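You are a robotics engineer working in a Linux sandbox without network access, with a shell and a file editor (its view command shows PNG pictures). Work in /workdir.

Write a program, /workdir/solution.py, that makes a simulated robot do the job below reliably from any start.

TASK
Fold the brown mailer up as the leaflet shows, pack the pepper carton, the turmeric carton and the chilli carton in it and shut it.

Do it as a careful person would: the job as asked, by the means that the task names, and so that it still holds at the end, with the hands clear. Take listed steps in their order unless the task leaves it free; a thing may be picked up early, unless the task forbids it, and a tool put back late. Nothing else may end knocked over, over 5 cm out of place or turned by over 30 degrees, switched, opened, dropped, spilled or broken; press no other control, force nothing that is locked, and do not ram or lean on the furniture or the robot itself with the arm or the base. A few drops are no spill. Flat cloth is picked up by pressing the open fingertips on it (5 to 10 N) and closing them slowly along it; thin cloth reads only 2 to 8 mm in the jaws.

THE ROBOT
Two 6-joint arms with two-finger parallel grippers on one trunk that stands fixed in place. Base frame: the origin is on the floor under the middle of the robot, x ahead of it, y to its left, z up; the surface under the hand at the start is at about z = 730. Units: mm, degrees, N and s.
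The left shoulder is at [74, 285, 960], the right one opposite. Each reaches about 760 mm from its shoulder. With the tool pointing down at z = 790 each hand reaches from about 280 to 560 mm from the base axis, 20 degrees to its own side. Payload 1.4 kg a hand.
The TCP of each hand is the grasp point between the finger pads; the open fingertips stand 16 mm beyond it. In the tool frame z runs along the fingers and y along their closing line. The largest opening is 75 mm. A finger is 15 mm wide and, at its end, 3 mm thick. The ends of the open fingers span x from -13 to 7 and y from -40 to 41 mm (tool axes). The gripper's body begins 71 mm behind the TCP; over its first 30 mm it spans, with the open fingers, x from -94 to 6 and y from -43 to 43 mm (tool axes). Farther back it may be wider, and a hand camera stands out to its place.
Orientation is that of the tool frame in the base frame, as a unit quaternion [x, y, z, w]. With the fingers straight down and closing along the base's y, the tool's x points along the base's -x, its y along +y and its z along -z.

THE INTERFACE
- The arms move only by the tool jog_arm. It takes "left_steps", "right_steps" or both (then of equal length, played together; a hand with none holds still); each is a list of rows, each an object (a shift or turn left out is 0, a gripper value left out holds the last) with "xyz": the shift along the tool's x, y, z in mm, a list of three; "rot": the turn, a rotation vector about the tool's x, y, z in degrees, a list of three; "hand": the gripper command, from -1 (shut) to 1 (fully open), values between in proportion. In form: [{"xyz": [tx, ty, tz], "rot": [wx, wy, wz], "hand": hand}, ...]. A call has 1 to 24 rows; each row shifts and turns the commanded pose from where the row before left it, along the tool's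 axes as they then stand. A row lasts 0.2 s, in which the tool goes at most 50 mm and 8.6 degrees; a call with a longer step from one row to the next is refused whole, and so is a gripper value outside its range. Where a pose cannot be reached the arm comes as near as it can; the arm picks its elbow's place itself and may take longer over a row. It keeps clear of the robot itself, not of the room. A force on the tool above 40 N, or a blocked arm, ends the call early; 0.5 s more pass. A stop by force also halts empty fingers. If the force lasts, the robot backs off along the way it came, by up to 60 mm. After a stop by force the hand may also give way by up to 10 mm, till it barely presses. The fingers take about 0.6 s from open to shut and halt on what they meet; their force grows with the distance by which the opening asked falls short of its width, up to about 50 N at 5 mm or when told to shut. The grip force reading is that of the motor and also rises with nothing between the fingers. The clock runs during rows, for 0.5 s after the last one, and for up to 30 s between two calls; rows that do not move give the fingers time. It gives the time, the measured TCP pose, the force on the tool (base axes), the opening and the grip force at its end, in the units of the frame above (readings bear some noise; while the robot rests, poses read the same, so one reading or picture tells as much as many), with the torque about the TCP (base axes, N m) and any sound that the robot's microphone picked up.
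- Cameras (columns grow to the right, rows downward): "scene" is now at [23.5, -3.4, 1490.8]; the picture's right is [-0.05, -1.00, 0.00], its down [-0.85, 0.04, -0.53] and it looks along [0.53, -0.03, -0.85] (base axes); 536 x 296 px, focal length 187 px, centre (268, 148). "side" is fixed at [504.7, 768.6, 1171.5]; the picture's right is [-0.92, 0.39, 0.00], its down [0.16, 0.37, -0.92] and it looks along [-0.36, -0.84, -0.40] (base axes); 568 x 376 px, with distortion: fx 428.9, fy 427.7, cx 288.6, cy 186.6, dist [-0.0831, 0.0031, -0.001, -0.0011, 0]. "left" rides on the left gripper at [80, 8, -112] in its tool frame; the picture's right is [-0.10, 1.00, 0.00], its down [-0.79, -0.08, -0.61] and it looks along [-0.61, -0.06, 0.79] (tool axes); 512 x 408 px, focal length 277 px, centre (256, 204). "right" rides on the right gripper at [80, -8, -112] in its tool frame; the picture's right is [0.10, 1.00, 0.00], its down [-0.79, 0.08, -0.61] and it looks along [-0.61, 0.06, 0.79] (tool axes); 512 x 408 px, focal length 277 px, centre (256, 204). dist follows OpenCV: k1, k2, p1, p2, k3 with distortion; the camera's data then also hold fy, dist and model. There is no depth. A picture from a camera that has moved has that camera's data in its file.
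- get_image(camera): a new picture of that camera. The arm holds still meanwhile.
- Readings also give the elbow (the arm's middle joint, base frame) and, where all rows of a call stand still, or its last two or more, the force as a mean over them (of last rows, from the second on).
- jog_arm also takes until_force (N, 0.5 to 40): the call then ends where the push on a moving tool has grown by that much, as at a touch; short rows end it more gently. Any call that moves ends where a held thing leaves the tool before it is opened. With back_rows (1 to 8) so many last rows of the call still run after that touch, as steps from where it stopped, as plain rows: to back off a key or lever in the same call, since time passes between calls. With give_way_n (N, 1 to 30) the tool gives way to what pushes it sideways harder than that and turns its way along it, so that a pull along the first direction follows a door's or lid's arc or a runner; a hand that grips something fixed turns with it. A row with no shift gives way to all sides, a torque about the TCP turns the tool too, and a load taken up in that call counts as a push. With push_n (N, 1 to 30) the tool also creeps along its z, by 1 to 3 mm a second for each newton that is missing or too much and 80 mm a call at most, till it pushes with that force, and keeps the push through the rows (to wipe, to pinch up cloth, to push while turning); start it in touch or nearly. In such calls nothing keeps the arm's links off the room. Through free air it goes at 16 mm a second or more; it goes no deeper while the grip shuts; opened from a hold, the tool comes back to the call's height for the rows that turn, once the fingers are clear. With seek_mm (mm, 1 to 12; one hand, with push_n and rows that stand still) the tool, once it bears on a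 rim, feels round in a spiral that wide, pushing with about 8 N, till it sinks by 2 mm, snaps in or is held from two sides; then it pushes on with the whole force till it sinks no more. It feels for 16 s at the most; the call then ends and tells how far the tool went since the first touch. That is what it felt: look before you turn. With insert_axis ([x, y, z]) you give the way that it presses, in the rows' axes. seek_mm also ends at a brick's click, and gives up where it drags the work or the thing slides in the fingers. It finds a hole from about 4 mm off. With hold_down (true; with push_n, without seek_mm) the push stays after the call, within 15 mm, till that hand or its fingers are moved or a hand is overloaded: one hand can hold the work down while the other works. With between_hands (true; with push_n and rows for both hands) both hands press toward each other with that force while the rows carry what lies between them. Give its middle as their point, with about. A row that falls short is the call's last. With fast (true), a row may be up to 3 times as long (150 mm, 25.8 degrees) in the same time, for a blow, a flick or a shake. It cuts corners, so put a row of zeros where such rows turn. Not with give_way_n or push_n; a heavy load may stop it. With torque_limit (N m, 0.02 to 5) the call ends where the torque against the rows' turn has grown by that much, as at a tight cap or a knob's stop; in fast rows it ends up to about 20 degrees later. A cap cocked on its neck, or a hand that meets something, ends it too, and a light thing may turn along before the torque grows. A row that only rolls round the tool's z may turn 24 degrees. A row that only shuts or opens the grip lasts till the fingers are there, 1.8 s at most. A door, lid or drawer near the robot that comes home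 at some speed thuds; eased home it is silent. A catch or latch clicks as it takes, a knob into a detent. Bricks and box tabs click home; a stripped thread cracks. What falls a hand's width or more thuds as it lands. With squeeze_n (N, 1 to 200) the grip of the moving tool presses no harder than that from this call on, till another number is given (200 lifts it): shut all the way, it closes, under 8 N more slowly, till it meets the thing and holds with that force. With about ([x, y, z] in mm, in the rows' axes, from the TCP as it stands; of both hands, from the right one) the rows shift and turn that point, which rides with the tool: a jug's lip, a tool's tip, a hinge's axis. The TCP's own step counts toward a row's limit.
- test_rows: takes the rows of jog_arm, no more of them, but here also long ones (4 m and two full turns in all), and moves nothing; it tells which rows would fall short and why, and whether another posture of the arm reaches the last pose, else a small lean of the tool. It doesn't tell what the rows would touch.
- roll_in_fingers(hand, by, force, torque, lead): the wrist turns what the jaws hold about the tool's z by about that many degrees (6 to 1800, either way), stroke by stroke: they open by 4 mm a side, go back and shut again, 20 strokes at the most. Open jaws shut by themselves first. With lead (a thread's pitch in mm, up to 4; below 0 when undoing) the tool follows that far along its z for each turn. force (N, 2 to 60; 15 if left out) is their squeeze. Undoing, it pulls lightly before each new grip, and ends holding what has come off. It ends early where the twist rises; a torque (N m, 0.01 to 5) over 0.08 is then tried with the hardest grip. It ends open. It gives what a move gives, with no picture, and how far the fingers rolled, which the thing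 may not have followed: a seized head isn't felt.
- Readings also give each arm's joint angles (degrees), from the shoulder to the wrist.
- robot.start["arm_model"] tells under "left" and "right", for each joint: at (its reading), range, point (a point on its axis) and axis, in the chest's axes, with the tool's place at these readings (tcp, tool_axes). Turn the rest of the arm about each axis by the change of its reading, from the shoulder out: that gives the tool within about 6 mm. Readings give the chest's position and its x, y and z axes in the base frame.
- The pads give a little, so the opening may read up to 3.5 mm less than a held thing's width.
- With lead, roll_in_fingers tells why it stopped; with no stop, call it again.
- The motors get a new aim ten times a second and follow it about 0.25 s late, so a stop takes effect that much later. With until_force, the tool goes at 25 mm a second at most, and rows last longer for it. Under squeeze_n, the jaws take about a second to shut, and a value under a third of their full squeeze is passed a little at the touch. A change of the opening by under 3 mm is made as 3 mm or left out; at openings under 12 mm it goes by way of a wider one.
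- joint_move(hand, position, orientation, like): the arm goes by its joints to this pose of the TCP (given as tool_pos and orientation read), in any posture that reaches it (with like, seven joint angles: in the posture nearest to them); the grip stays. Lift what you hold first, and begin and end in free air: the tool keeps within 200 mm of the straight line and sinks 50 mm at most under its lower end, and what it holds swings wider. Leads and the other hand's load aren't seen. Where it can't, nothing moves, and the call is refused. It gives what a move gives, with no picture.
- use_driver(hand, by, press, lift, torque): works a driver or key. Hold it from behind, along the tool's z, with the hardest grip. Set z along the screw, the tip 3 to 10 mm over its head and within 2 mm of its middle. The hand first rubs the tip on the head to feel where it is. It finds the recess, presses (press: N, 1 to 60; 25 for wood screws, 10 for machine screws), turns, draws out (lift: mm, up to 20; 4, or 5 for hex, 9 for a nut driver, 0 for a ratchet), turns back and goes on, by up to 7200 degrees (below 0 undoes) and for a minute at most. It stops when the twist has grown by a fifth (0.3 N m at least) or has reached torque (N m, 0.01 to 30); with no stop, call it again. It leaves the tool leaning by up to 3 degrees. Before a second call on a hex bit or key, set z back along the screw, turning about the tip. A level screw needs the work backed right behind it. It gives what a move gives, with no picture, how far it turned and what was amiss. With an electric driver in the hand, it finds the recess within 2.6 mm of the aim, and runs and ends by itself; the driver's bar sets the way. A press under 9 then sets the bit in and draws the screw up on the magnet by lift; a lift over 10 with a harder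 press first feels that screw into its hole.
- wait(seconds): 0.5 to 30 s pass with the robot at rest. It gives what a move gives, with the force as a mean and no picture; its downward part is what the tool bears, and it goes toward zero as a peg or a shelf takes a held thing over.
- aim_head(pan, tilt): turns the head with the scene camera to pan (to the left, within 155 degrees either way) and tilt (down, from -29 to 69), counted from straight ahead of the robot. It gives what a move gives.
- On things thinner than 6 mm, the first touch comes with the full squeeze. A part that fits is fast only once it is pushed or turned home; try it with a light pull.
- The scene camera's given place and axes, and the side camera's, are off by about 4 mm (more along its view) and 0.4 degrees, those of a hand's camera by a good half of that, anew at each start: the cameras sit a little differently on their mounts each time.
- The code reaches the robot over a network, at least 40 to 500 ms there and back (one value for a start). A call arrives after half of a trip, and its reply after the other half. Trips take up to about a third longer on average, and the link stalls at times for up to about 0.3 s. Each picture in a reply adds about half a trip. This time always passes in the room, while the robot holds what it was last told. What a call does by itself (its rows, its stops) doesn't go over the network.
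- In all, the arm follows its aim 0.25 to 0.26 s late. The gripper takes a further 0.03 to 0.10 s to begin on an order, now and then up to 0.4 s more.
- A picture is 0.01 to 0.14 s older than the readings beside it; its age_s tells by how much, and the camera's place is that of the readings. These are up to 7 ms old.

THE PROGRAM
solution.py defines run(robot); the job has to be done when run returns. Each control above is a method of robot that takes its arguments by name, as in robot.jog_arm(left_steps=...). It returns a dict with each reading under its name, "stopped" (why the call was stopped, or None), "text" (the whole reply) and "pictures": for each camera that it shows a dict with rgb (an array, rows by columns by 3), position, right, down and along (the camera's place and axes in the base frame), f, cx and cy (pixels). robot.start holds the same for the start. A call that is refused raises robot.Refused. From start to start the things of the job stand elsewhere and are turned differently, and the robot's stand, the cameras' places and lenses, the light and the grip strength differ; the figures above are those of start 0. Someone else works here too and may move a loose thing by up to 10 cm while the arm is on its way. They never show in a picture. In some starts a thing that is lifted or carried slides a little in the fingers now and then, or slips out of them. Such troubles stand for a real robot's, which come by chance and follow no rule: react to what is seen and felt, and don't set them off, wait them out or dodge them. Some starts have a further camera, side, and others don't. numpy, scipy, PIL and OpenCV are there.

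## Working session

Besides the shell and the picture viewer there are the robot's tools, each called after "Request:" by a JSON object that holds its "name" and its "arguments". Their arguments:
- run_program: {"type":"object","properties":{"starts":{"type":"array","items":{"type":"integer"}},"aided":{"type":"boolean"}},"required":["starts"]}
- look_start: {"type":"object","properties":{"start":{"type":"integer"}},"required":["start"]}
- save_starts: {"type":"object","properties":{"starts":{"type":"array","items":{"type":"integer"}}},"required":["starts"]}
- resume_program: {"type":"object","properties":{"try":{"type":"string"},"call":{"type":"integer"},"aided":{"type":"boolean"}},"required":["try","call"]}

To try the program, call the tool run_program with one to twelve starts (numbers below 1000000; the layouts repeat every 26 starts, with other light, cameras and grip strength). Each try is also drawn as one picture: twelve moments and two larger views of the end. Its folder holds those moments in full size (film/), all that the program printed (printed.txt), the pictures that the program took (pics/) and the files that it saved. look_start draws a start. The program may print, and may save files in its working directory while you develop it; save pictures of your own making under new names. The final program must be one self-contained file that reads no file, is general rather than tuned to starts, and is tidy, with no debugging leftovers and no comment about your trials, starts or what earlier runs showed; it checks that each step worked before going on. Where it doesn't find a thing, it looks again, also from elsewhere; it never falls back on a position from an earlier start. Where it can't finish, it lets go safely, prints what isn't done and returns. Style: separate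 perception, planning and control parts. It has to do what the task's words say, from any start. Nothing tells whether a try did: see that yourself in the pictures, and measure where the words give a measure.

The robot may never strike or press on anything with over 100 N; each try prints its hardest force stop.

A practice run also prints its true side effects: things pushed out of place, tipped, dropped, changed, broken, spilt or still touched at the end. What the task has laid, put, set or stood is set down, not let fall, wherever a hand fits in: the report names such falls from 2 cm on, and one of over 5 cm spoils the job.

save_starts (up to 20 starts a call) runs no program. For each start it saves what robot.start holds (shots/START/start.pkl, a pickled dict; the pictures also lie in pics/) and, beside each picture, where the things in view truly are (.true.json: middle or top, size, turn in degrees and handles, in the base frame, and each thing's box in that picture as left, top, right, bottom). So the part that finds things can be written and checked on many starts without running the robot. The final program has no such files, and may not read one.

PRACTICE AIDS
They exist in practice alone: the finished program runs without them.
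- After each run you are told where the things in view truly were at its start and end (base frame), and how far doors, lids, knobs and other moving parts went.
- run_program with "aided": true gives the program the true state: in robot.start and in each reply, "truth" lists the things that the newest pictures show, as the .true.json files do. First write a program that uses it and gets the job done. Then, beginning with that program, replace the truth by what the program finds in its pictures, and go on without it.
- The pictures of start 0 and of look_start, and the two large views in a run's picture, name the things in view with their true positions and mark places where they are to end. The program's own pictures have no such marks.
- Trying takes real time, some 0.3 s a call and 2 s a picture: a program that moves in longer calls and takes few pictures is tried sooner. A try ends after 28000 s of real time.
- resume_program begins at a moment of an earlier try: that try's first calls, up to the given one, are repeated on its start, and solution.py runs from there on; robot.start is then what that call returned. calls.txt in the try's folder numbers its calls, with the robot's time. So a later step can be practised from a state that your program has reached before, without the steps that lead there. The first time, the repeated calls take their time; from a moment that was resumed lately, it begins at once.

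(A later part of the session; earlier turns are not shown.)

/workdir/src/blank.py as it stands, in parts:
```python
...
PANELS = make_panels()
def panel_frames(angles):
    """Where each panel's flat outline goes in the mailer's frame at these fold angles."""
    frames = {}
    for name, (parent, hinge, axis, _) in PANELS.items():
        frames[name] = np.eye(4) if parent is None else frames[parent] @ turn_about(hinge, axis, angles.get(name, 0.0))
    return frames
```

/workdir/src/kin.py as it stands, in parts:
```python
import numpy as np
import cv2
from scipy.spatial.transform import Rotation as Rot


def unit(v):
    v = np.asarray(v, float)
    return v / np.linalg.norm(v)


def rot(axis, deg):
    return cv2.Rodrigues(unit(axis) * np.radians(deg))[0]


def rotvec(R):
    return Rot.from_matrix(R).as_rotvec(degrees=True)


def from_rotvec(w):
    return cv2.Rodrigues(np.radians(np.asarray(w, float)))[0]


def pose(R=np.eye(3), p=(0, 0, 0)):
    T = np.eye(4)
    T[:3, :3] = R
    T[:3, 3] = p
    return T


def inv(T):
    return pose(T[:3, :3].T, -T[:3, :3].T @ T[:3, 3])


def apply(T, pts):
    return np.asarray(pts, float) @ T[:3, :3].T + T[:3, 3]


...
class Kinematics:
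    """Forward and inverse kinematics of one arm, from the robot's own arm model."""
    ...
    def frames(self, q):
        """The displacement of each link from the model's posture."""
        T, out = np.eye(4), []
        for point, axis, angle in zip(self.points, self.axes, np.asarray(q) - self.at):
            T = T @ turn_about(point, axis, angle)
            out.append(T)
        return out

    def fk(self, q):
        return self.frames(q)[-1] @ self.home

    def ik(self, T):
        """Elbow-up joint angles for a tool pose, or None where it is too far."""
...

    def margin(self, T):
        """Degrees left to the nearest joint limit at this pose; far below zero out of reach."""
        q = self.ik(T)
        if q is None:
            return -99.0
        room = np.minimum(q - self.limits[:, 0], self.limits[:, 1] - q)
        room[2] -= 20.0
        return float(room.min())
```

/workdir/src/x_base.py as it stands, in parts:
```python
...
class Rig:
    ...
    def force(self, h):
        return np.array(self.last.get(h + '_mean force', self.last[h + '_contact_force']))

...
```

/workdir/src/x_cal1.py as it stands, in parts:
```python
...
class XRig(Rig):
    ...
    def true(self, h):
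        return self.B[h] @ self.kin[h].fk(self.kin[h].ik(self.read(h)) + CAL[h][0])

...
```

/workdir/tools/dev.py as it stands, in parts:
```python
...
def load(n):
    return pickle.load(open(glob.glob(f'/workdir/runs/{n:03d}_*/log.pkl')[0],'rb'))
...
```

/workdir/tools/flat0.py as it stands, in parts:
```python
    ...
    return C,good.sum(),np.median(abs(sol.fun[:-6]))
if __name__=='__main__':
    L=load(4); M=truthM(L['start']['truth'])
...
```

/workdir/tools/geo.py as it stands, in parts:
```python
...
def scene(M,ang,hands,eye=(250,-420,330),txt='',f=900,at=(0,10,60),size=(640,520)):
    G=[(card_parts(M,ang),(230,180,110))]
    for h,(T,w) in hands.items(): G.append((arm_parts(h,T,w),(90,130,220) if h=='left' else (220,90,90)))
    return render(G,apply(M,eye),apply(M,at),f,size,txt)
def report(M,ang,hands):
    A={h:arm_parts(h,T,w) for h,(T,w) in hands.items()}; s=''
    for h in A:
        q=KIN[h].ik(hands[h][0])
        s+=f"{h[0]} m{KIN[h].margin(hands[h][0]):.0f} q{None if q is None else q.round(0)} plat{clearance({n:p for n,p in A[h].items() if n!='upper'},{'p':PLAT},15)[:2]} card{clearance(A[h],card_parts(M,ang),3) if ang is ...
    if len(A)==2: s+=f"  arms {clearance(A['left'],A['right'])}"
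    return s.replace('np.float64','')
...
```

View /workdir/v/a.png

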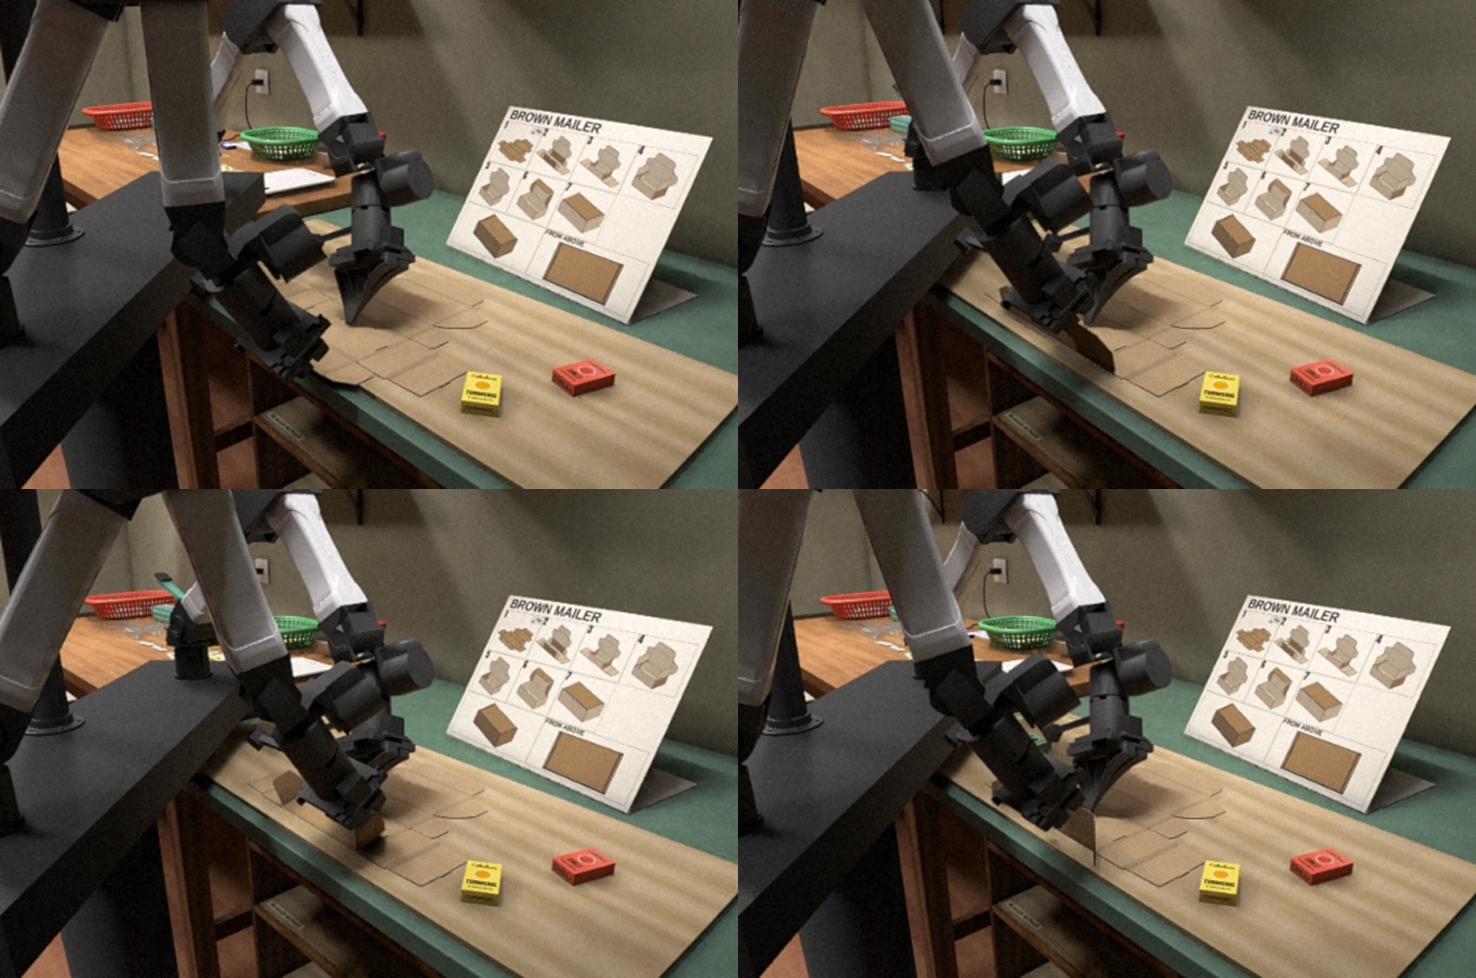

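```bash
cd /workdir/tools && cat > stiff.py <<'E'
from dev import *
rows={h:[] for h in ('left','right')}
for n in (6,7,8):
    L=load(n); st=L['start']
    kin={h:Kinematics(st['arm_model'][h],np.array(st['chest position'])) for h in rows}
    for e in L['log']:
        if 'time' not in e: continue
        for h in rows:
            k=kin[h]; T=pose(Rot.from_quat(e[h+'_orientation']).as_matrix(),e[h+'_tool_pos'])
            q=k.ik(T); qc=k.ik(e['cmd'][h]); fr=k.frames(q)
            F=np.array(e[h+'_contact_force']); Mo=np.array(e[h+'_moment'])
            tau=[]
            for f,p,a in zip(fr,k.points,k.axes):
                a=f[:3,:3]@a; p=apply(f,p); tau.append(a@(np.cross((T[:3,3]-p)/1000,F)+Mo))
            rows[h].append(np.r_[np.radians(q-qc),tau,q-np.delete(e[h+'_joint angles'],2)])
for h in rows:
    D=np.array(rows[h]); print(h,len(D),'ik-reading',D[:,12:].mean(0),D[:,12:].std(0))
    for j in range(6):
        A=np.c_[D[:,j],np.ones(len(D))]; s=np.linalg.lstsq(A,D[:,6+j],rcond=None)[0]
        print(j,s.round(2),'res',np.std(A@s-D[:,6+j]).round(3),'tau std',D[:,6+j].std().round(2),'dq deg',np.degrees(D[:,j]).min().round(1),np.degrees(D[:,j]).max().round(1))
L=load(4); st=L['start']
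for h in rows:
    k=Kinematics(st['arm_model'][h],np.array(st['chest position'])); D=[]
    for e in L['log']:
        if 'time' in e:
            T=pose(Rot.from_quat(e[h+'_orientation']).as_matrix(),e[h+'_tool_pos']); D.append(k.ik(T)-k.ik(e['cmd'][h]))
    D=np.array(D); print(h,'free err deg',np.percentile(D,[5,25,50,75,95],axis=0))
print(k.limits,k.lengths,k.wrist,k.shoulder,k.base)
E
python3 stiff.py; grep -n "press" -A12 ../runs/009_start1/printed.txt | head -20; cat ../runs/009_start1/calls.txt | head -8
```

```text
left 113 ik-reading [-0.01 -0.07  0.05  0.02  0.   -0.01] [0.03 0.04 0.07 0.09 0.06 0.06]
0 [-21.17  -0.13] res 0.335 tau std 0.34 dq deg -0.2 0.1
1 [318.9    0.25] res 0.408 tau std 1.05 dq deg -1.0 -0.1
2 [96.1  -1.17] res 0.409 tau std 0.47 dq deg -0.4 0.2
3 [12.01 -0.04] res 0.226 tau std 0.26 dq deg -1.2 1.2
4 [18.5  -0.11] res 0.107 tau std 0.17 dq deg -1.0 1.7
5 [8.14 0.05] res 0.043 tau std 0.05 dq deg -0.6 0.5
right 113 ik-reading [-0.01 -0.05  0.03  0.02 -0.   -0.02] [0.04 0.05 0.07 0.09 0.06 0.06]
0 [117.66  -0.2 ] res 0.428 tau std 0.48 dq deg -0.3 0.4
1 [213.18   0.06] res 0.874 tau std 1.39 dq deg -1.0 0.5
2 [52.93  0.07] res 0.758 tau std 0.79 dq deg -0.4 0.7
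3 [19.49  0.01] res 0.373 tau std 0.47 dq deg -0.8 2.9
4 [17.75 -0.06] res 0.147 tau std 0.2 dq deg -1.5 1.1
5 [12.18  0.  ] res 0.072 tau std 0.1 dq deg -1.0 0.6
left free err deg [[-0.1  -0.51 -0.6  -0.38 -0.35 -0.24]
 [-0.01 -0.11 -0.19 -0.14  0.05  0.02]
 [ 0.05 -0.09 -0.01 -0.12  0.29  0.15]
 [ 0.08  0.03  0.03  0.26  0.36  0.19]
 [ 0.14  0.43  0.29  0.76  0.44  0.28]]
right free err deg [[-0.28 -0.36 -0.51 -0.52 -0.27 -0.36]
 [-0.25 -0.08 -0.03 -0.16 -0.07 -0.05]
 [-0.16  0.08  0.01 -0.14  0.11  0.09]
 [-0.01  0.09  0.08  0.02  0.11  0.11]
 [ 0.1   0.26  0.54  0.52  0.31  0.32]]
[[-148.  173.]
 [ -88.  118.]
 [   2.  175.]
 [ -88.   88.]
 [   2.  178.]
 [-118.  118.]] [264.   252.23  73.93] [ -44.1    -0.   -166.38] [ 20.02 959.9 ] [  60.1 -299.9  919. ]
1:5 press M[401.0, 5.0, 741.0] -45.0 t0 {} tip[-0.3  0.1 -0.7] F[-2.8 -0.1  7.6]
2-8 drag M[376.0, -19.0, 741.0] -45.0 t0 {} tip[ -0.  -41.9   0.5] F[2.  4.1 8.9]
3-time: 8.2
4-left_tool_pos: [365.9, -34.9, 762.1]
5-left_orientation: [-0.402, 0.915, -0.02, 0.015]
6-left_contact_force: [1.3, 3.6, 8.6]
7-left_mean force: [4.31, 1.49, 8.86]
8-left_moment: [0.24, 0.13, -0.13]
9-left_gripper_width: 75.0
10-left_grasp_force: 0.1
11-left_joint angles: [42.3, 50.0, 0.0, 84.0, 43.2, 90.7
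12-10 up M[375.0, -20.0, 741.0] -45.0 t0 {} tip[  0.3 -50.4  25.6] F[ 0.4 -0.1 -0.9]
13-16 L M[375.0, -20.0, 741.0] -45.0 t0 {} tip[-0.7  7.6 -2. ] F[-7.9  4.4 19.9]
1 1.3 s joint_move
2 3.3 s jog_arm
3 5.2 s jog_arm
4 8.2 s jog_arm
5 9.7 s jog_arm
6 13.5 s jog_arm
7 15.5 s jog_arm
8 17.0 s joint_move
```

```bash
cd /workdir/tools && cat > stiff.py <<'E'
from dev import *
A=[];B=[];H=[]
for n in (6,7,8):
    L=load(n); st=L['start']
    kin={h:Kinematics(st['arm_model'][h],np.array(st['chest position'])) for h in ('left','right')}
    for e in L['log']:
        if 'time' not in e: continue
        for h in kin:
            if h+'_mean force' not in e: continue
            k=kin[h]; T=pose(Rot.from_quat(e[h+'_orientation']).as_matrix(),e[h+'_tool_pos'])
            q=k.ik(T); fr=k.frames(q); C=e['cmd'][h]
            F=np.array(e[h+'_mean force']); Mo=np.array(e[h+'_moment'])
            J=np.array([np.r_[np.cross(f[:3,:3]@a,(T[:3,3]-apply(f,p))/1000),f[:3,:3]@a] for f,p,a in zip(fr,k.points,k.axes)]).T
            tau=J.T@np.r_[F,Mo]
            W=np.array([1000]*3+[150]*3)
            A.append(J*tau*W[:,None]); B.append(np.r_[(T[:3,3]-C[:3,3])/1000,np.radians(rotvec(T[:3,:3]@C[:3,:3].T))]*W); H.append((n,h,F))
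A=np.array(A);B=np.array(B)
for h in kin:
    m=np.array([x[1]==h for x in H])
    c=np.linalg.lstsq(A[m].reshape(-1,6),B[m].ravel(),rcond=None)[0]; print(h,m.sum(),1/c,'res',(A[m]@c-B[m]).std(0),B[m].std(0))
E
python3 stiff.py
```

```text
left 87 [ 284.67  279.65 -792.75   20.75   38.63   27.  ] res [1.23 1.49 0.83 0.84 1.08 0.35] [2.04 1.73 0.42 0.92 1.4  0.35]
right 87 [-20026.97    496.68   1146.14     40.83     29.38     19.01] res [2.44 1.83 1.39 1.19 1.58 0.66] [3.1  2.82 2.27 2.02 1.86 0.73]
```

```bash
cd /workdir/tools && cat > stiff.py <<'E'
from dev import *
for n in (6,7,8):
    L=load(n); st=L['start']
    kin={h:Kinematics(st['arm_model'][h],np.array(st['chest position'])) for h in ('left','right')}
    last={}
    for e in L['log']:
        if 'time' not in e: continue
        for h in kin:
            if h+'_mean force' not in e: continue
            k=kin[h]; T=pose(Rot.from_quat(e[h+'_orientation']).as_matrix(),e[h+'_tool_pos'])
            q=k.ik(T); fr=k.frames(q); C=e['cmd'][h]
            if h in last and np.allclose(last[h],C): continue
            last[h]=C
            F=np.array(e[h+'_mean force']); Mo=np.array(e[h+'_moment'])
            J=np.array([np.r_[np.cross(f[:3,:3]@a,(T[:3,3]-apply(f,p))/1000),f[:3,:3]@a] for f,p,a in zip(fr,k.points,k.axes)]).T
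            tau=J.T@np.r_[F,Mo]
            if np.linalg.norm(F)>5: print(n,h[0],F.round(1),'tau',tau.round(2),'dq',(q-k.ik(C)).round(2),'dp',(T[:3,3]-C[:3,3]).round(1))
E
python3 stiff.py
```

```text
6 l [-3.2  2.9 15.2] tau [-0.05 -4.59 -1.59  0.1  -0.14  0.09] dq [-0.13 -0.92 -0.09  1.01 -0.03  0.13] dp [0.3 0.7 5.1]
6 r [-0.3 -0.9  6. ] tau [-0.22 -1.85 -0.89 -0.02 -0.15  0.05] dq [-0.07 -0.55  0.09  0.37  0.13 -0.34] dp [ 0.1 -1.   2.6]
6 r [-3.8 -4.   8.6] tau [-0.42 -1.91  0.45  0.92 -0.13 -0.14] dq [-0.05 -0.48 -0.06  1.54  0.09 -0.56] dp [-3.5 -2.6  1.3]
6 r [-3.1 -6.4 12.6] tau [-1.31 -3.17 -0.15  0.94  0.12 -0.2 ] dq [-0.22 -0.59  0.12  2.15 -0.04 -0.78] dp [-6.1 -5.   0.6]
6 r [-4.3 -7.4 15.5] tau [-1.37 -3.84 -0.04  1.27  0.04 -0.23] dq [-0.26 -0.61  0.14  2.92  0.11 -0.92] dp [-8.6 -7.1 -0.3]
6 r [-1.7 -4.7  9.1] tau [-1.06 -2.26 -0.15  0.74  0.19 -0.18] dq [-0.14 -0.33  0.05  2.66  0.21 -0.97] dp [-8.3 -6.4 -1.7]
7 l [-4.2  4.4 15.9] tau [-0.17 -4.54 -1.03  0.44 -0.14  0.09] dq [-0.01 -0.9  -0.2   1.24  0.09  0.22] dp [-0.2  0.4  5.1]
7 r [-4.6 -3.3  0.8] tau [-0.08  0.79  2.03  1.34  0.01 -0.22] dq [-0.   -0.14  0.13  2.02  0.27 -0.73] dp [-7.8 -5.2 -0.3]
7 r [-1.6 -1.   4.9] tau [ 0.02 -1.36 -0.19  0.4  -0.13 -0.07] dq [ 0.02 -0.29 -0.14  0.58  0.23  0.21] dp [-0.  -0.5  1.9]
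7 r [-3.8 -3.8  1.4] tau [-0.41  0.46  1.74  1.17  0.16 -0.24] dq [-0.06 -0.16  0.2   1.76  0.61 -0.39] dp [-6.3 -5.8 -1.4]
7 r [-3.7 -3.3  1. ] tau [-0.23  0.54  1.66  1.13  0.05 -0.25] dq [ 0.05 -0.15  0.17  0.98  0.23 -0.31] dp [-4.3 -2.7 -0.1]
7 r [-5.5 -4.8  1. ] tau [-0.33  1.1   2.63  1.76  0.19 -0.38] dq [-0.1  -0.05  0.3   2.56  0.75 -0.73] dp [-10.   -8.9  -2. ]
7 l [2.4 2.  6.3] tau [-1.15 -2.35 -1.61 -0.5   0.37 -0.15] dq [-0.14 -0.55  0.01 -0.9   1.74 -0.62] dp [8.5 0.9 4.6]
7 l [-1.3  2.9 10. ] tau [-0.36 -3.13 -1.11 -0.05 -0.14  0.06] dq [ 0.1  -0.74 -0.17 -0.6   0.33  0.15] dp [ 4.4 -4.5  6.3]
7 r [-6.  -9.2 20.6] tau [-1.8  -5.09 -0.52  0.29 -0.33  0.01] dq [-0.03 -0.91 -0.26  1.6  -0.27 -0.27] dp [-1.1  0.   4. ]
7 r [-3.2 -5.1 15.8] tau [-0.96 -4.31 -1.27 -0.26 -0.48  0.08] dq [-0.   -0.8   0.35  0.35 -0.83  0.47] dp [-2.2  1.6  4.1]
7 r [-4.4 -5.5 15.8] tau [-0.93 -4.01 -0.69  0.05 -0.49  0.12] dq [-0.03 -0.99  0.47  0.52 -0.58  0.46] dp [-2.5  0.6  4.2]
7 r [-3.3 -4.4 13.3] tau [-0.73 -3.47 -0.77 -0.04 -0.47  0.1 ] dq [ 0.1  -0.95  0.27  0.69 -0.55  0.42] dp [-2.2  1.5  4.4]
7 r [-5.7 -8.  19.1] tau [-1.37 -4.72 -0.48  0.22 -0.48 -0.01] dq [-0.19 -0.57  0.01  0.77 -1.39  0.14] dp [-2.3  1.7  3.8]
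8 l [-1.5  2.8  7.4] tau [-0.64 -2.58 -0.68  0.38 -0.36  0.16] dq [-0.02 -0.68  0.18  0.28 -0.54  0.38] dp [-0.8 -1.2  5.2]
```

```bash
cd /workdir/tools && cat > lay.py <<'E'
from dev import *
import json
for n in range(26):
    T={}
    for f in glob.glob(f'/workdir/shots/{n}/pics/*.true.json'):
        for t in json.load(open(f))['things']: T[t['name']]=t
    b=T.get('sample parcel work board'); m=T['brown mailer']
    s=f"{n:2d} M{m['centre'][:2]} {m['yaw']:6.0f} "
    if b: s+=f"B{b['centre'][:2]} {b['yaw']} x+y={sum(b['centre'][:2]):.0f} "
    for c in ('pepper','turmeric','chilli'):
        t=T.get(c+' carton'); s+=f"{c[0]}{[int(a) for a in t['centre'][:2]]}{t['yaw']:.0f} " if t else '- '
    st=pickle.load(open(f'/workdir/shots/{n}/start.pkl','rb'))
    print(s,np.array(st['chest position']).round(0), [k for k in T if 'mailer' not in k and 'carton' not in k and 'board' not in k])
E
python3 lay.py
```

```text
 0 M[237.0, -30.0]    -90 B[305.0, -30.0] -90.0 x+y=275 p[276, 310]-164 t[217, -333]-117 c[354, -392]95  [ -0.  -0. 960.] []
 1 M[401.0, 5.0]    -45 p[256, 248]-132 t[552, -187]-11 c[677, -146]-64  [  0.   0. 960.] []
 2 M[472.0, -66.0]    -45 p[385, 172]-72 t[704, -135]-22 c[714, -325]-17  [  0.  -0. 960.] []
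 3 M[472.0, -66.0]    -45 B[520.0, -18.0] -45.0 x+y=502 p[310, 218]-2 t[591, -317]116 c[670, -124]160  [  0.   0. 960.] []
 4 M[472.0, -66.0]    -45 p[397, 173]-70 t[610, -318]28 c[689, -200]-80  [ -0.  -0. 960.] []
 5 M[441.0, 36.0]    -25 B[520.0, 53.0] -45.0 x+y=573 p[313, 301]-17 t[615, -208]-98 c[750, -226]1  [ -0.  -0. 960.] []
 6 M[472.0, 5.0]    -45 B[520.0, 53.0] -45.0 x+y=573 p[269, 75]-117 t[670, -270]139 c[755, -199]-151  [  0.  -0. 960.] []
 7 M[401.0, -66.0]    -45 B[449.0, -18.0] -45.0 x+y=431 p[216, 96]106 t[538, -317]134 c[593, -133]124  [ -0.  -0. 960.] []
 8 M[472.0, 5.0]    -45 B[520.0, 53.0] -45.0 x+y=573 p[339, 243]-136 t[742, -218]161 c[639, -236]69  [  0.   0. 960.] []
 9 M[472.0, 5.0]    -45 B[520.0, 53.0] -45.0 x+y=573 p[313, 271]-69 t[637, -268]-89 c[715, -231]35  [ -0.   0. 960.] []
10 M[400.0, 29.0]   -171 B[449.0, -18.0] -45.0 x+y=431 p[184, 120]-130 t[544, -255]122 c[629, -329]107  [ -0.   0. 960.] []
11 M[435.0, -63.0]    -46 p[272, 220]31 t[694, -294]-10 c[658, -108]100  [ -0.  -0. 960.] []
12 M[401.0, 5.0]    -45 B[449.0, 53.0] -45.0 x+y=502 p[269, 255]-87 t[562, -238]147 c[467, -187]124  [ -0.   0. 960.] []
13 M[401.0, -66.0]    -45 B[449.0, -18.0] -45.0 x+y=431 p[216, 7]-156 t[617, -248]51 c[595, -140]114  [  0.  -0. 960.] []
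14 M[432.0, -94.0]    -18 B[438.0, -10.0] -45.0 x+y=428 p[230, 196]140 t[706, -233]90 c[591, -336]142  [ -0.  -0. 960.] []
15 M[366.0, -30.0]    -45 p[209, 223]76 t[601, -270]161 c[641, -203]-148  [ -0.  -0. 960.] []
16 M[401.0, 5.0]    -45 B[449.0, 53.0] -45.0 x+y=502 p[242, 271]150 t[604, -281]-44 c[632, -90]-102  [ -0.   0. 960.] []
17 M[348.0, -14.0]    -45 B[365.0, 63.0] -45.0 x+y=428 p[234, 255]75 t[630, -144]52 c[526, -233]124  [ -0.  -0. 960.] []
18 M[499.0, -104.0]    -47 B[487.0, 8.0] -45.0 x+y=495 p[331, 228]-5 t[676, -260]-31 c[768, -223]61  [  0.  -0. 960.] []
19 M[401.0, -66.0]    -45 p[339, 158]103 t[580, -308]59 c[676, -245]-128  [  0.   0. 960.] []
20 M[453.0, 17.0]    -45 B[501.0, 65.0] -45.0 x+y=566 p[248, 286]-171 t[707, -219]-176 c[738, -125]-68  [  0.   0. 960.] []
21 M[409.0, -74.0]    -45 B[457.0, -26.0] -45.0 x+y=431 p[229, 222]46 t[668, -263]-64 c[479, -267]117  [ -0.   0. 960.] []
22 M[472.0, 5.0]    -45 B[520.0, 53.0] -45.0 x+y=573 p[330, 288]-161 t[609, -233]159 c[763, -155]-72  [  0.  -0. 960.] []
23 M[472.0, -66.0]    -45 B[520.0, -18.0] -45.0 x+y=502 p[371, 169]134 t[725, -185]-118 c[712, -289]156  [  0.   0. 960.] []
24 M[436.0, -30.0]    -45 B[484.0, 18.0] -45.0 x+y=502 p[238, 180]-33 t[572, -260]92 c[666, -293]81  [ -0.   0. 960.] []
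25 M[401.0, 5.0]    -45 B[449.0, 53.0] -45.0 x+y=502 p[210, 288]-141 t[602, -138]123 c[713, -145]73  [  0.  -0. 960.] []
```

```bash
cd /workdir && mkdir -p old && mv src/e?.py src/x_base.py src/x_cal1.py old/ && python3 - <<'E'
s=open('/workdir/src/kin.py').read()
s=s.replace('''import numpy as np
import cv2
from scipy.spatial.transform import Rotation as Rot
''','''from dataclasses import dataclass, field, replace

import cv2
import numpy as np
from scipy.spatial.transform import Rotation as Rot
''')
s=s.replace('''    def margin(self, T):
        """Degrees left to the nearest joint limit at this pose; far below zero out of reach."""
        q = self.ik(T)
        if q is None:''','''    def torques(self, q, point, force):
        """Joint torques (N m) that push with this force at this point."""
        return np.array([(T[:3, :3] @ a) @ np.cross(point - apply(T, p), force) / 1000
                         for T, p, a in zip(self.frames(q), self.points, self.axes)])

    def margin(self, q):
        """Degrees left to the nearest joint limit; far below zero out of reach."""
        if q is None:''')
open('/workdir/src/kin.py','w').write(s)
E
sed -i 's/KIN\[h\].margin(hands\[h\]\[0\])/KIN[h].margin(q)/' tools/geo.py
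cat > src/solid.py <<'E'


def block(x, y, z, radius=0.0):
    """A box with rounded edges: (frame, half sizes of its core, radius)."""
    lo, hi = np.sort(np.array([x, y, z], float), axis=1).T
    return pose(np.eye(3), (lo + hi) / 2), (hi - lo) / 2 - radius, radius


def capsule(a, b, radius):
    a, b = np.asarray(a, float), np.asarray(b, float)
    z = unit(b - a)
    x = unit(np.cross(z, [0.3, 0.5, 0.8]))
    return pose(np.column_stack([x, np.cross(z, x), z]), (a + b) / 2), np.array([0, 0, np.linalg.norm(b - a) / 2]), radius


class Solids:
    """A set of rounded boxes."""

    def __init__(self, frames, halves, radii):
        self.frames, self.halves, self.radii = np.array(frames), np.array(halves), np.array(radii)

    def distances(self, points):
        """The distance of each point from each solid, below zero inside it."""
        local = (points[None] - self.frames[:, None, :3, 3]) @ self.frames[:, :3, :3]
        out = np.abs(local) - self.halves[:, None]
        return np.linalg.norm(np.maximum(out, 0), axis=2) + np.minimum(out.max(2), 0) - self.radii[:, None]

    def beads(self):
        """Points on the cores, with the radius around each."""
        points, radii = [], []
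        for T, half, radius in zip(self.frames, self.halves, self.radii):
            ticks = [np.linspace(-h, h, 1 + int(np.ceil(2 * h / max(25.0, radius)))) for h in half]
            grid = np.stack(np.meshgrid(*ticks), -1).reshape(-1, 3)
            points.append(apply(T, grid))
            radii.append(np.full(len(grid), radius))
        return np.concatenate(points), np.concatenate(radii)


class ArmShape:
    """The room that an arm takes up."""
    FINGER = [(16, 2, -9, 4), (2, -12, -16, 6), (-12, -24, -28, 11), (-24, -36, -44, 16), (-36, -51, -70, 23), (-51, -66, -80, 23)]

    def __init__(self, kin, side):
        self.kin = kin
        camera = np.array([80, -8 * side, -112])
        hand = [block((-94, 6), (-43, 43), (-101, -66), 4), capsule((-44, 0, -115), (-44, 0, -175), 30),
                block(*np.column_stack([camera - 13, camera + 13]), 5), capsule((-20, 0, -125), camera, 5)]
        p, a = kin.points, kin.axes
        wrist = apply(kin.home, kin.wrist)
        out = unit(p[4] - wrist)
        self.parts = [(5, kin.home @ T, half, radius) for T, half, radius in hand] + [
            (3, *capsule(wrist + 45 * out, wrist + 70 * out, 30)), (3, *capsule(p[3], wrist + 55 * out, 22)),
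            (2, *capsule(p[3] - 15 * a[3], p[3] + 15 * a[3], 32)), (2, *capsule(p[2], p[3], 33))]

    def solids(self, q, opening, mount):
        links = [mount @ T for T in self.kin.frames(q)]
        fingers = [block((back, 7), (s * opening / 2, s * (opening / 2 + thick)), (z0, z1))
                   for z0, z1, back, thick in self.FINGER for s in (-1, 1)]
        parts = [(5, self.kin.home @ T, half, radius) for T, half, radius in fingers] + self.parts
        return Solids(*zip(*[(links[link] @ T, half, radius) for link, T, half, radius in parts]))


PLATFORM = Solids(*zip(block((-200, 162), (-430, 430), (793, 860))))
E
cat > src/arms.py <<'E'


RIGHT, LEFT = 1, -1
TIP = np.array([0.0, 0.0, 16.0])


class Trouble(Exception):
    """A step that cannot be carried on as planned."""


@dataclass
class Aim:
    """Where a point of the hand shall be, how the hand is turned and opened, and how hard it pushes there."""
    point: np.ndarray
    R: np.ndarray
    tip: np.ndarray = field(default_factory=TIP.copy)
    force: np.ndarray = field(default_factory=lambda: np.zeros(3))
    opening: float = 0.0

    def pose(self):
        return pose(self.R, self.point - self.R @ self.tip)

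    def moved(self, shift):
        return replace(self, point=self.point + shift, force=np.zeros(3))

    def towards(self, goal, t):
        mix = lambda a, b: a + (b - a) * t
        return Aim(mix(self.point, goal.point), self.R @ from_rotvec(t * rotvec(self.R.T @ goal.R)),
                   mix(self.tip, goal.tip), mix(self.force, goal.force), mix(self.opening, goal.opening))


class Arm:
    """One arm: its geometry as calibrated, and what it was last told."""
    STIFFNESS = np.array([280.0, 280.0, 280.0, 22.0, 20.0, 15.0])

    def __init__(self, side, start):
        self.side = side
        self.name = 'right' if side == RIGHT else 'left'
        self.kin = Kinematics(start['arm_model'][self.name], np.array(start['chest position']))
        self.shape = ArmShape(self.kin, side)
        self.mount, self.offsets = np.eye(4), np.zeros(6)
        self.read(start)
        self.sent_opening = self.width
        self.forget()

    def read(self, reply):
        n = self.name
        self.reading = pose(Rot.from_quat(reply[n + '_orientation']).as_matrix(), reply[n + '_tool_pos'])
        self.width = reply[n + '_gripper_width']
        self.force = np.array(reply.get(n + '_mean force', reply[n + '_contact_force']))

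    def forget(self):
        """Take the measured pose for the commanded one."""
        self.command = self.reading.copy()
        self.rest_at(self.joints(), self.sent_opening)

    def rest_at(self, q, opening):
        T = self.pose_at(q)
        self.aim = Aim(apply(T, TIP), T[:3, :3], opening=opening)

    def joints(self):
        return self.kin.ik(self.reading)

    def pose_at(self, q):
        return self.mount @ self.kin.fk(q + self.offsets)

    def where(self, tip=None):
        """Where a point of the hand is by the readings."""
        return apply(self.pose_at(self.joints()), self.aim.tip if tip is None else tip)

    def solve(self, aim):
        """The joint command for an aim, its push included, or None out of reach."""
        q = self.kin.ik(inv(self.mount) @ aim.pose())
        if q is None:
            return None
        if aim.force.any():
            q = q + np.degrees(self.kin.torques(q, apply(inv(self.mount), aim.point), aim.force) / self.STIFFNESS)
        return q - self.offsets

    def margin(self, aim):
        return self.kin.margin(self.solve(aim))

    def solids(self, q, opening):
        return self.shape.solids(q + self.offsets, opening, self.mount)


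class Driver:
    """Turns aims and joint paths into the robot's rows."""
    ROWS, ROW_MM, ROW_DEG = 24, 48.0, 8.3

    def __init__(self, robot):
        self.robot = robot
        self.arms = {side: Arm(side, robot.start) for side in (RIGHT, LEFT)}

    def note(self, reply):
        for arm in self.arms.values():
            arm.read(reply)
        self.reply = reply

    def move(self, ways, speed=60.0, rest=0):
        """Each hand goes through its aims on straight lines; the hands pass aims of the same number together."""
        ways = {s: w if isinstance(w, list) else [w] for s, w in ways.items()}
        count = max(map(len, ways.values()))
        ways = {s: [self.arms[s].aim] + w + w[-1:] * (count - len(w)) for s, w in ways.items()}
        paths = {s: [] for s in ways}
        for k in range(count):
            rows = max(self.rows_between(w[k], w[k + 1], speed) for w in ways.values())
            for s, w in ways.items():
                for t in np.arange(1, rows + 1) / rows:
                    aim = w[k].towards(w[k + 1], t)
                    q = self.arms[s].solve(aim)
                    if self.arms[s].kin.margin(q) < 0:
                        raise Trouble(f'the {self.arms[s].name} hand does not reach {aim.point.round()}')
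                    paths[s].append((q, aim.opening))
        self.play(paths, rest)
        for s, w in ways.items():
            self.arms[s].aim = w[-1]

    @staticmethod
    def rows_between(a, b, speed):
        way = np.linalg.norm(b.point - a.point) + np.linalg.norm(b.force - a.force) + abs(b.opening - a.opening) / 3
        return max(1, int(np.ceil(max(way / (0.2 * speed), np.linalg.norm(rotvec(a.R.T @ b.R)) / 6.0) - 1e-6)))

    def play(self, paths, rest=0):
        """Runs lists of (joint angles, opening), one entry a row or more where the step is too long."""
        count = max(map(len, paths.values())) + rest
        paths = {s: p + p[-1:] * (count - len(p)) for s, p in paths.items()}
        rows = {s: [] for s in paths}
        for k in range(count):
            steps = {s: inv(self.arms[s].command) @ self.arms[s].kin.fk(p[k][0]) for s, p in paths.items()}
            parts = 1 + int(max(max(np.linalg.norm(D[:3, 3]) / self.ROW_MM, np.linalg.norm(rotvec(D[:3, :3])) / self.ROW_DEG)
                                for D in steps.values()))
            for s, D in steps.items():
                rows[s] += self.split(self.arms[s], D, parts, paths[s][k][1], paths[s][-1][1])
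        total = len(next(iter(rows.values())))
        size = int(np.ceil(total / np.ceil(total / self.ROWS)))
        for k in range(0, total, size):
            self.note(self.robot.jog_arm(**{self.arms[s].name + '_steps': r[k:k + size] for s, r in rows.items()}))
            if self.reply['stopped']:
                for s in rows:
                    self.arms[s].sent_opening = self.arms[s].width
                    self.arms[s].forget()
                raise Trouble(self.reply['stopped'])

    @staticmethod
    def split(arm, D, parts, opening, last_opening):
        turn = rotvec(D[:3, :3]) / parts
        rows = [{'xyz': (from_rotvec(turn * k).T @ D[:3, 3] / parts).round(4).tolist(), 'rot': turn.round(5).tolist()}
                for k in range(parts)]
        arm.command = arm.command @ D
        change = abs(opening - arm.sent_opening)
        if change >= 3 or (change > 0.5 and opening == last_opening):
            rows[0]['hand'] = float(np.clip(opening / 37.5 - 1, -1, 1))
            arm.sent_opening = opening
        return rows

    def wait(self, seconds):
        self.note(self.robot.wait(seconds=seconds))
E
cat > src/route.py <<'E'


class Router:
    """Finds ways through free air, past the things on the board and the other arm."""
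    ROOM = 14.0

    def __init__(self, arms, world):
        self.arms, self.world = arms, world

    def clearance(self, solids, things, other):
        points, radii = solids.beads()
        gaps = [(PLATFORM.distances(points) - radii).min() - 6, (points[:, 2] - radii).min() - self.world.board_z]
        if len(things):
            gaps.append(solids.distances(things).min())
        if other is not None:
            gaps.append((other.distances(points) - radii).min() - 6)
        return min(gaps)

    def steps(self, arm, stations):
        """Joint angles and openings along straight lines in joint space, a row apart."""
        path = []
        for (q0, w0), (q1, w1) in zip(stations, stations[1:]):
            poses = [arm.kin.fk(q0 + (q1 - q0) * t) for t in np.linspace(0, 1, 5)]
            D = [inv(a) @ b for a, b in zip(poses, poses[1:])]
            rows = max(max(np.linalg.norm(d[:3, 3]) / 36, np.linalg.norm(rotvec(d[:3, :3])) / 8.0) for d in D) * 4
            rows = max(1, int(np.ceil(max(rows, np.abs(q1 - q0).max() / 12, abs(w1 - w0) / 25))))
            path += [(q0 + (q1 - q0) * t, w0 + (w1 - w0) * t) for t in np.arange(1, rows + 1) / rows]
        return path

    def candidates(self, arm, goal):
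        start = arm.aim.moved(np.zeros(3))
        for height in (0, 45, 80, 125, 175, 235):
            for aside in (0, 70, 150):
                vias = []
                for aim in (start, goal):
                    lift = max(0.0, self.world.board_z + height - aim.point[2])
                    vias.append([aim.moved(lift * Z), aim.moved(lift * Z - arm.side * aside * Y)][:2 if aside else 1])
                stations = [(arm.solve(a), a.opening) for a in [start] + vias[0] + vias[1][::-1] + [goal]]
                stations = stations[:1] + [s for s in stations[1:-1] if arm.kin.margin(s[0]) > 1] + stations[-1:]
                stations = [s for k, s in enumerate(stations) if k == 0 or np.abs(s[0] - stations[k - 1][0]).max() > 0.01 or s[1] != stations[k - 1][1]]
                yield self.steps(arm, stations) or stations

    def way(self, side, goal, other_aim):
        """The shortest free path of one arm to an aim, and how far its clearance falls short."""
        arm, mate = self.arms[side], self.arms[-side]
        if arm.margin(goal) < 0:
            raise Trouble(f'the {arm.name} hand does not reach {goal.point.round()}')
        things, other = self.world.obstacles(), mate.solids(mate.solve(other_aim), other_aim.opening)
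        gap = lambda q, w: self.clearance(arm.solids(q, w), things, other)
        first = (arm.solve(arm.aim.moved(np.zeros(3))), arm.aim.opening)
        ends = [(q, gap(q, w)) for q, w in (first, (arm.solve(goal), goal.opening))]
        needed = lambda q: min([self.ROOM] + [g - 1 + 0.5 * np.abs(q - end).max() for end, g in ends])
        best = None
        for path in sorted(self.candidates(arm, goal), key=len):
            short = 0.0
            for (q0, w0), (q1, w1) in zip([first] + path, path):
                short = max([short] + [needed(q) - gap(q, max(w0, w1)) for q in ((q0 + q1) / 2, q1)])
                if best and short >= best[1]:
                    break
            if best is None or short < best[1]:
                best = (path, short)
            if short <= 0:
                break
        return best

    def together(self, paths):
        """Whether both arms keep apart when they run their paths at once."""
        at = lambda s, k: self.arms[s].solids(*paths[s][min(k, len(paths[s]) - 1)])
        gaps = []
        for k in range(max(map(len, paths.values()))):
            points, radii = at(LEFT, k).beads()
            gaps.append((at(RIGHT, k).distances(points) - radii).min())
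        return min(gaps) > min(30.0, gaps[0] - 1, gaps[-1] - 1)

    def plan(self, goals):
        """A list of moves, each with the paths of one arm or both."""
        if len(goals) == 1:
            (side, goal), = goals.items()
            options = [{side: self.way(side, goal, self.arms[-side].aim)}]
        else:
            options = []
            for s in goals:
                options.append({s: self.way(s, goals[s], self.arms[-s].aim), -s: self.way(-s, goals[-s], goals[s])})
                if max(short for _, short in options[-1].values()) <= 0:
                    break
        worst = lambda option: max(short for _, short in option.values())
        option = min(options, key=worst)
        if worst(option) > self.ROOM - 4:
            raise Trouble(f'no free way ({worst(option):.0f} mm short)')
        paths = {s: path for s, (path, _) in option.items()}
        return [paths] if len(paths) == 2 and self.together(paths) else [{s: p} for s, p in paths.items()]
E
cat > src/world.py <<'E'


def panel_points(step=9.0):
    """Points spread over each panel and along its rim."""
    out = {}
    for name, (_, _, _, outline) in PANELS.items():
        rim = [a + (b - a) * t for a, b in zip(outline, np.roll(outline, -1, 0))
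               for t in np.arange(0, 1, step / max(step, np.linalg.norm(b - a)))]
        lo, hi = outline.min(0), outline.max(0)
        contour = outline[:, :2].astype(np.float32)
        grid = [(u, v, 0.0) for u in np.arange(lo[0], hi[0], 1.6 * step) for v in np.arange(lo[1], hi[1], 1.6 * step)
                if cv2.pointPolygonTest(contour, (float(u), float(v)), True) > 4]
        out[name] = np.array(rim + grid)
    return out


PANEL_POINTS = panel_points()
CARTON = np.array([40.0, 62.0, 17.0])


class World:
    """What is known of the things on the board."""

    def __init__(self):
        self.board_z = 740.0
        self.mailer = None
        self.angles = {name: 0.0 for name in PANELS if name != 'base'}
        self.cartons = {}

    def obstacles(self):
        points = [np.zeros((0, 3))]
        if self.mailer is not None:
            frames = panel_frames(self.angles)
            points += [apply(self.mailer @ frames[name], p) for name, p in PANEL_POINTS.items()]
        top = np.array([(u, v, 0.5) for u in (-0.5, 0, 0.5) for v in (-0.5, -0.17, 0.17, 0.5)]) * CARTON
        points += [apply(T, top) for T in self.cartons.values()]
        points = np.concatenate(points)
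        return points[points[:, 2] > self.board_z + 4]


class Hand:
    """Aims of one hand, given in a frame and written for the right hand: the left one's are mirrored in u."""

    def __init__(self, frame, side, lean=(0, 0), camera=-45.0, tip=TIP, opening=0.0):
        self.frame, self.side = frame, side
        self.usual = dict(lean=lean, camera=camera, tip=tip, opening=opening)

    def __call__(self, u, v, z, force=(0, 0, 0), **changes):
        style = {**self.usual, **changes}
        (lean_u, lean_v), s = style['lean'], self.side
        camera = style['camera'] if s == RIGHT else 180 - style['camera']
        R = from_rotvec([-lean_v, s * lean_u, 0]) @ rot(Z, camera) @ np.diag([1.0, -1.0, -1.0])
        F = self.frame[:3, :3]
        return Aim(apply(self.frame, [s * u, v, z]), F @ R, np.array(style['tip'], float) * [1, s, 1],
                   F @ (np.array(force, float) * [s, 1, 1]), float(style['opening']))

    def local(self, point):
        return apply(inv(self.frame), point) * [self.side, 1, 1]
E
cat > src/dev.py <<'E'


import pickle
np.set_printoptions(suppress=True, precision=1, linewidth=160)
CAL = {LEFT: ([-0.13, 0.64, -0.32, 2.27, 0.74, -3.17], [0.35, -0.25, 0.13], [10.4, -2.19, 1.8]),
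       RIGHT: ([-0.37, 2.29, -0.03, 1.31, -3.17, -2.6], [-0.01, -2.23, -0.36], [5.12, -7.22, -1.0])}
TRUE_NAMES = {'front wall': 'front', 'back wall': 'back', 'lid': 'lid', 'tuck flap': 'tuck', 'lid flap': 'tuck', 'tuck': 'tuck'}
for _s in ('left', 'right'):
    for _a, _b in (('front ear', 'fear'), ('back ear', 'bear'), ('lid wing', 'wing'), ('outer wall', 'outer'), ('wall top', 'top'), ('inner wall', 'inner')):
        TRUE_NAMES[f'{_s} {_a}'] = _b + _s[0].upper()


class Spy:
    """Wraps the robot: logs calls and keeps the newest truth."""
    def __init__(self, robot):
        self.robot, self.start, self.Refused = robot, robot.start, robot.Refused
        self.things, self.log, self.last = {}, [], robot.start
        self.see(robot.start)

    def see(self, r):
        for t in r.get('truth') or []:
            self.things[t['name']] = t
        self.fresh = {t['name'] for t in r.get('truth') or []}

    def __getattr__(self, name):
        def call(**k):
            r = getattr(self.robot, name)(**k)
            self.see(r)
            if 'time' in r: self.last = r
            snd = [l for l in r['text'].split('\n') if 'sound' in l or 'heard' in l or 'microphone' in l]
            if snd: print('   SOUND', snd)
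            self.log.append(dict(call=name, args=k, reply={a: b for a, b in r.items() if a != 'text'}))
            return r
        return call

    def angles(self):
        return {TRUE_NAMES.get(n[13:], n[13:]): t['now'] for n, t in self.things.items() if 'now' in t}

    def mailer(self):
        t = self.things['brown mailer']
        return pose(rot(Z, t['yaw']), [t['centre'][0], t['centre'][1], 741.0])


class DevBase:
    def __init__(self, robot):
        self.spy = Spy(robot)
        self.mock = hasattr(robot, 'attach')
        self.driver = Driver(self.spy)
        self.arms = self.driver.arms
        self.world = World()
        self.router = Router(self.arms, self.world)
        self.shown = {}
        for s, arm in self.arms.items():
            arm.offsets = np.array(CAL[s][0])
            arm.mount = pose(np.eye(3), arm.kin.base) @ pose(from_rotvec(CAL[s][1]), CAL[s][2]) @ pose(np.eye(3), -arm.kin.base)
            arm.forget()
        if self.mock:
            robot.attach(self)
        self.look(first=True)

    def look(self, first=False, cam=None):
        if self.mock and not first:
            return
        if cam:
            self.spy.get_image(camera=cam)
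        self.world.mailer = self.spy.mailer()
        self.world.angles.update({n: a for n, a in self.spy.angles().items() if first or any(TRUE_NAMES.get(f[13:]) == n for f in self.spy.fresh)})
        for n, t in self.spy.things.items():
            if n.endswith('carton'):
                self.world.cartons[n.split()[0]] = pose(rot(Z, t['yaw']), t['centre'])

    def shot(self, cam='side'):
        self.spy.get_image(camera=cam)

    def say(self, tag, hand=None):
        if self.mock:
            return self.spy.robot.mark(tag)
        ang = {n: a for n, a in self.spy.angles().items() if abs(a - self.shown.get(n, 0)) > 0.6}
        self.shown.update(ang)
        t = self.spy.things['brown mailer']
        s = f"#{len(self.spy.log)} {self.spy.last['time']:.0f}s {tag} M{t['centre'][0]:.0f},{t['centre'][1]:.0f},{t['yaw']:.0f}" + (f" tilt{t['tilt']}" if t['tilt'] else '')
        s += ' ' + ' '.join(f'{n}={a:.0f}' for n, a in ang.items())
        for h in ([] if hand is None else hand if isinstance(hand, list) else [hand]):
            arm = self.arms[h.side]
            s += f" |{arm.name[0]} {h.local(arm.where())} F{(h.frame[:3, :3].T @ arm.force * [h.side, 1, 1]).round(0)}"
        print(s)

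    def save(self):
        pickle.dump({'log': self.spy.log, 'start': self.spy.start}, open('log.pkl', 'wb'))

    def reach(self, goals):
        for paths in self.router.plan(goals):
            self.driver.play(paths)
            for s in paths:
                self.arms[s].aim = goals[s]

    def move(self, *a, **k):
        self.driver.move(*a, **k)
E
cat > tools/mock.py <<'E'
# kinematic mock: plays solution.py, reports clearances at each mark and draws them
import sys,os,copy,pickle,json,glob,time
sys.path.insert(0,'/workdir/tools')
import numpy as np, geo
from dev import tile
G={'__name__':'sol'}; exec(compile(open('/workdir/solution.py').read(),'solution.py','exec'),G); globals().update({k:v for k,v in G.items() if not k.startswith('__')})
NAMES=[f'f{i}' for i in range(6) for s in 'ab']+['body','motor','cam','rod','j5','l4','j4','fore']
class Mock:
    class Refused(Exception): pass
    def __init__(s,n=1):
        s.start=pickle.load(open(f'/workdir/shots/{n}/start.pkl','rb'))
        T={}
        for f in glob.glob(f'/workdir/shots/{n}/pics/*.true.json'):
            for t in json.load(open(f))['things']: T[t['name']]=t
        s.truth=s.start['truth']=list(T.values())
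        s.T={h:pose(Rot.from_quat(s.start[h+'_orientation']).as_matrix(),s.start[h+'_tool_pos']) for h in ('left','right')}
        s.w={h:75 for h in s.T}; s.t=0; s.n=0; s.worst={}; s.ims=[]; s.tags=[]
    def attach(s,job): s.job=job
    def low(s,k,v,info):
        if k not in s.worst or v<s.worst[k][0]: s.worst[k]=(v,info)
    def check(s):
        S={}
        for a in s.job.arms.values():
            q=a.kin.ik(s.T[a.name]); S[a.name]=so=a.solids(q,s.w[a.name]); p,r=so.beads()
            room=np.minimum(q-a.kin.limits[:,0],a.kin.limits[:,1]-q); room[2]-=20
            s.low(a.name[0]+'m',room.min(),f'j{room.argmin()+1}')
            s.low(a.name[0]+'plat',(PLATFORM.distances(p)-r).min(),'')
            nf=Solids(so.frames[4:],so.halves[4:],so.radii[4:]).beads(); s.low(a.name[0]+'floor',(nf[0][:,2]-nf[1]).min()-740,'')
        p,r=S['left'].beads(); d=S['right'].distances(p)-r; s.low('arms',d.min(),NAMES[d.min(1).argmin()]); s.S=S
    def mark(s,tag):
        s.check(); w=s.job.world; fr=panel_frames(w.angles); out=''
        for h,so in s.S.items():
            hits=[]
            for n,p in PANEL_POINTS.items():
                P=apply(w.mailer@fr[n],p); P=P[P[:,2]>745]
                if len(P):
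                    d=so.distances(P).min(1)
                    if d.min()<7: hits.append(f'{n}:{NAMES[d.argmin()]}:{d.min():.0f}')
            if hits: out+=f' {h[0]}[{" ".join(hits)}]'
        lim={'m':8,'plat':20,'floor':12,'arms':22}
        bad=' '.join(f'{k}={v[0]:.0f}{v[1]}' for k,v in s.worst.items() if v[0]<lim[k if k=='arms' else k[1:]])
        print(f'{s.n:3d} {s.t:4.0f}s {tag:14s}',out,'  !!'+bad if bad else ''); s.worst={}
        if any(tag.startswith(a) for a in sys.argv[1:]):
            hands={a.name:(a.pose_at(a.kin.ik(s.T[a.name])),s.w[a.name]) for a in s.job.arms.values()}
            for eye in json.loads(os.environ.get('EYES','[[60,-520,330],[520,160,300]]')):
                s.ims.append(geo.scene(w.mailer,w.angles,hands,eye,tag,620,size=(480,400)))
    def reply(s):
        s.n+=1
        r=dict(time=s.t,stopped=None,text='',truth=s.truth)
        for h in s.T:
            r[h+'_tool_pos']=s.T[h][:3,3].tolist(); r[h+'_orientation']=Rot.from_matrix(s.T[h][:3,:3]).as_quat().tolist()
            r[h+'_contact_force']=[0,0,4.]; r[h+'_gripper_width']=s.w[h]; r[h+'_grasp_force']=0
        return r
    def jog_arm(s,left_steps=None,right_steps=None,**k):
        S={h:v for h,v in (('left',left_steps),('right',right_steps)) if v}
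        for i in range(len(next(iter(S.values())))):
            for h,v in S.items():
                assert np.linalg.norm(v[i]['xyz'])<=50 and np.linalg.norm(v[i]['rot'])<=8.6
                s.T[h]=s.T[h]@pose(from_rotvec(v[i].get('rot',[0,0,0])),v[i].get('xyz',[0,0,0]))
                if 'hand' in v[i]: s.w[h]=(v[i]['hand']+1)*37.5
            s.t+=.2; s.check()
        s.t+=.9
        return s.reply()
    def joint_move(s,hand,position,orientation,**k):
        s.T[hand]=pose(Rot.from_quat(orientation).as_matrix(),position); s.t+=1.5; return s.reply()
    def wait(s,seconds): s.t+=seconds; return s.reply()
    def aim_head(s,**k): return s.reply()
    def get_image(s,camera): s.n+=1; return dict(stopped=None,text='',truth=s.truth,pictures={camera:None})
os.chdir('/tmp'); m=Mock(int(os.environ.get('START',1)))
try: G['run'](m)
finally:
    if m.ims: tile(m.ims,4,'m')
print('time',round(m.t))
E
cat > tools/mk.sh <<'E'
#!/bin/bash
cd /workdir; cat src/kin.py src/blank.py src/solid.py src/arms.py src/world.py src/route.py "$@" > solution.py; python3 -c "import ast;ast.parse(open('/workdir/solution.py').read())"; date
E
sed -i 's/^from kin import \*/from kin import */' tools/dev.py; mv src/dev.py src/x_dev.py
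```

```text
(no output)
```

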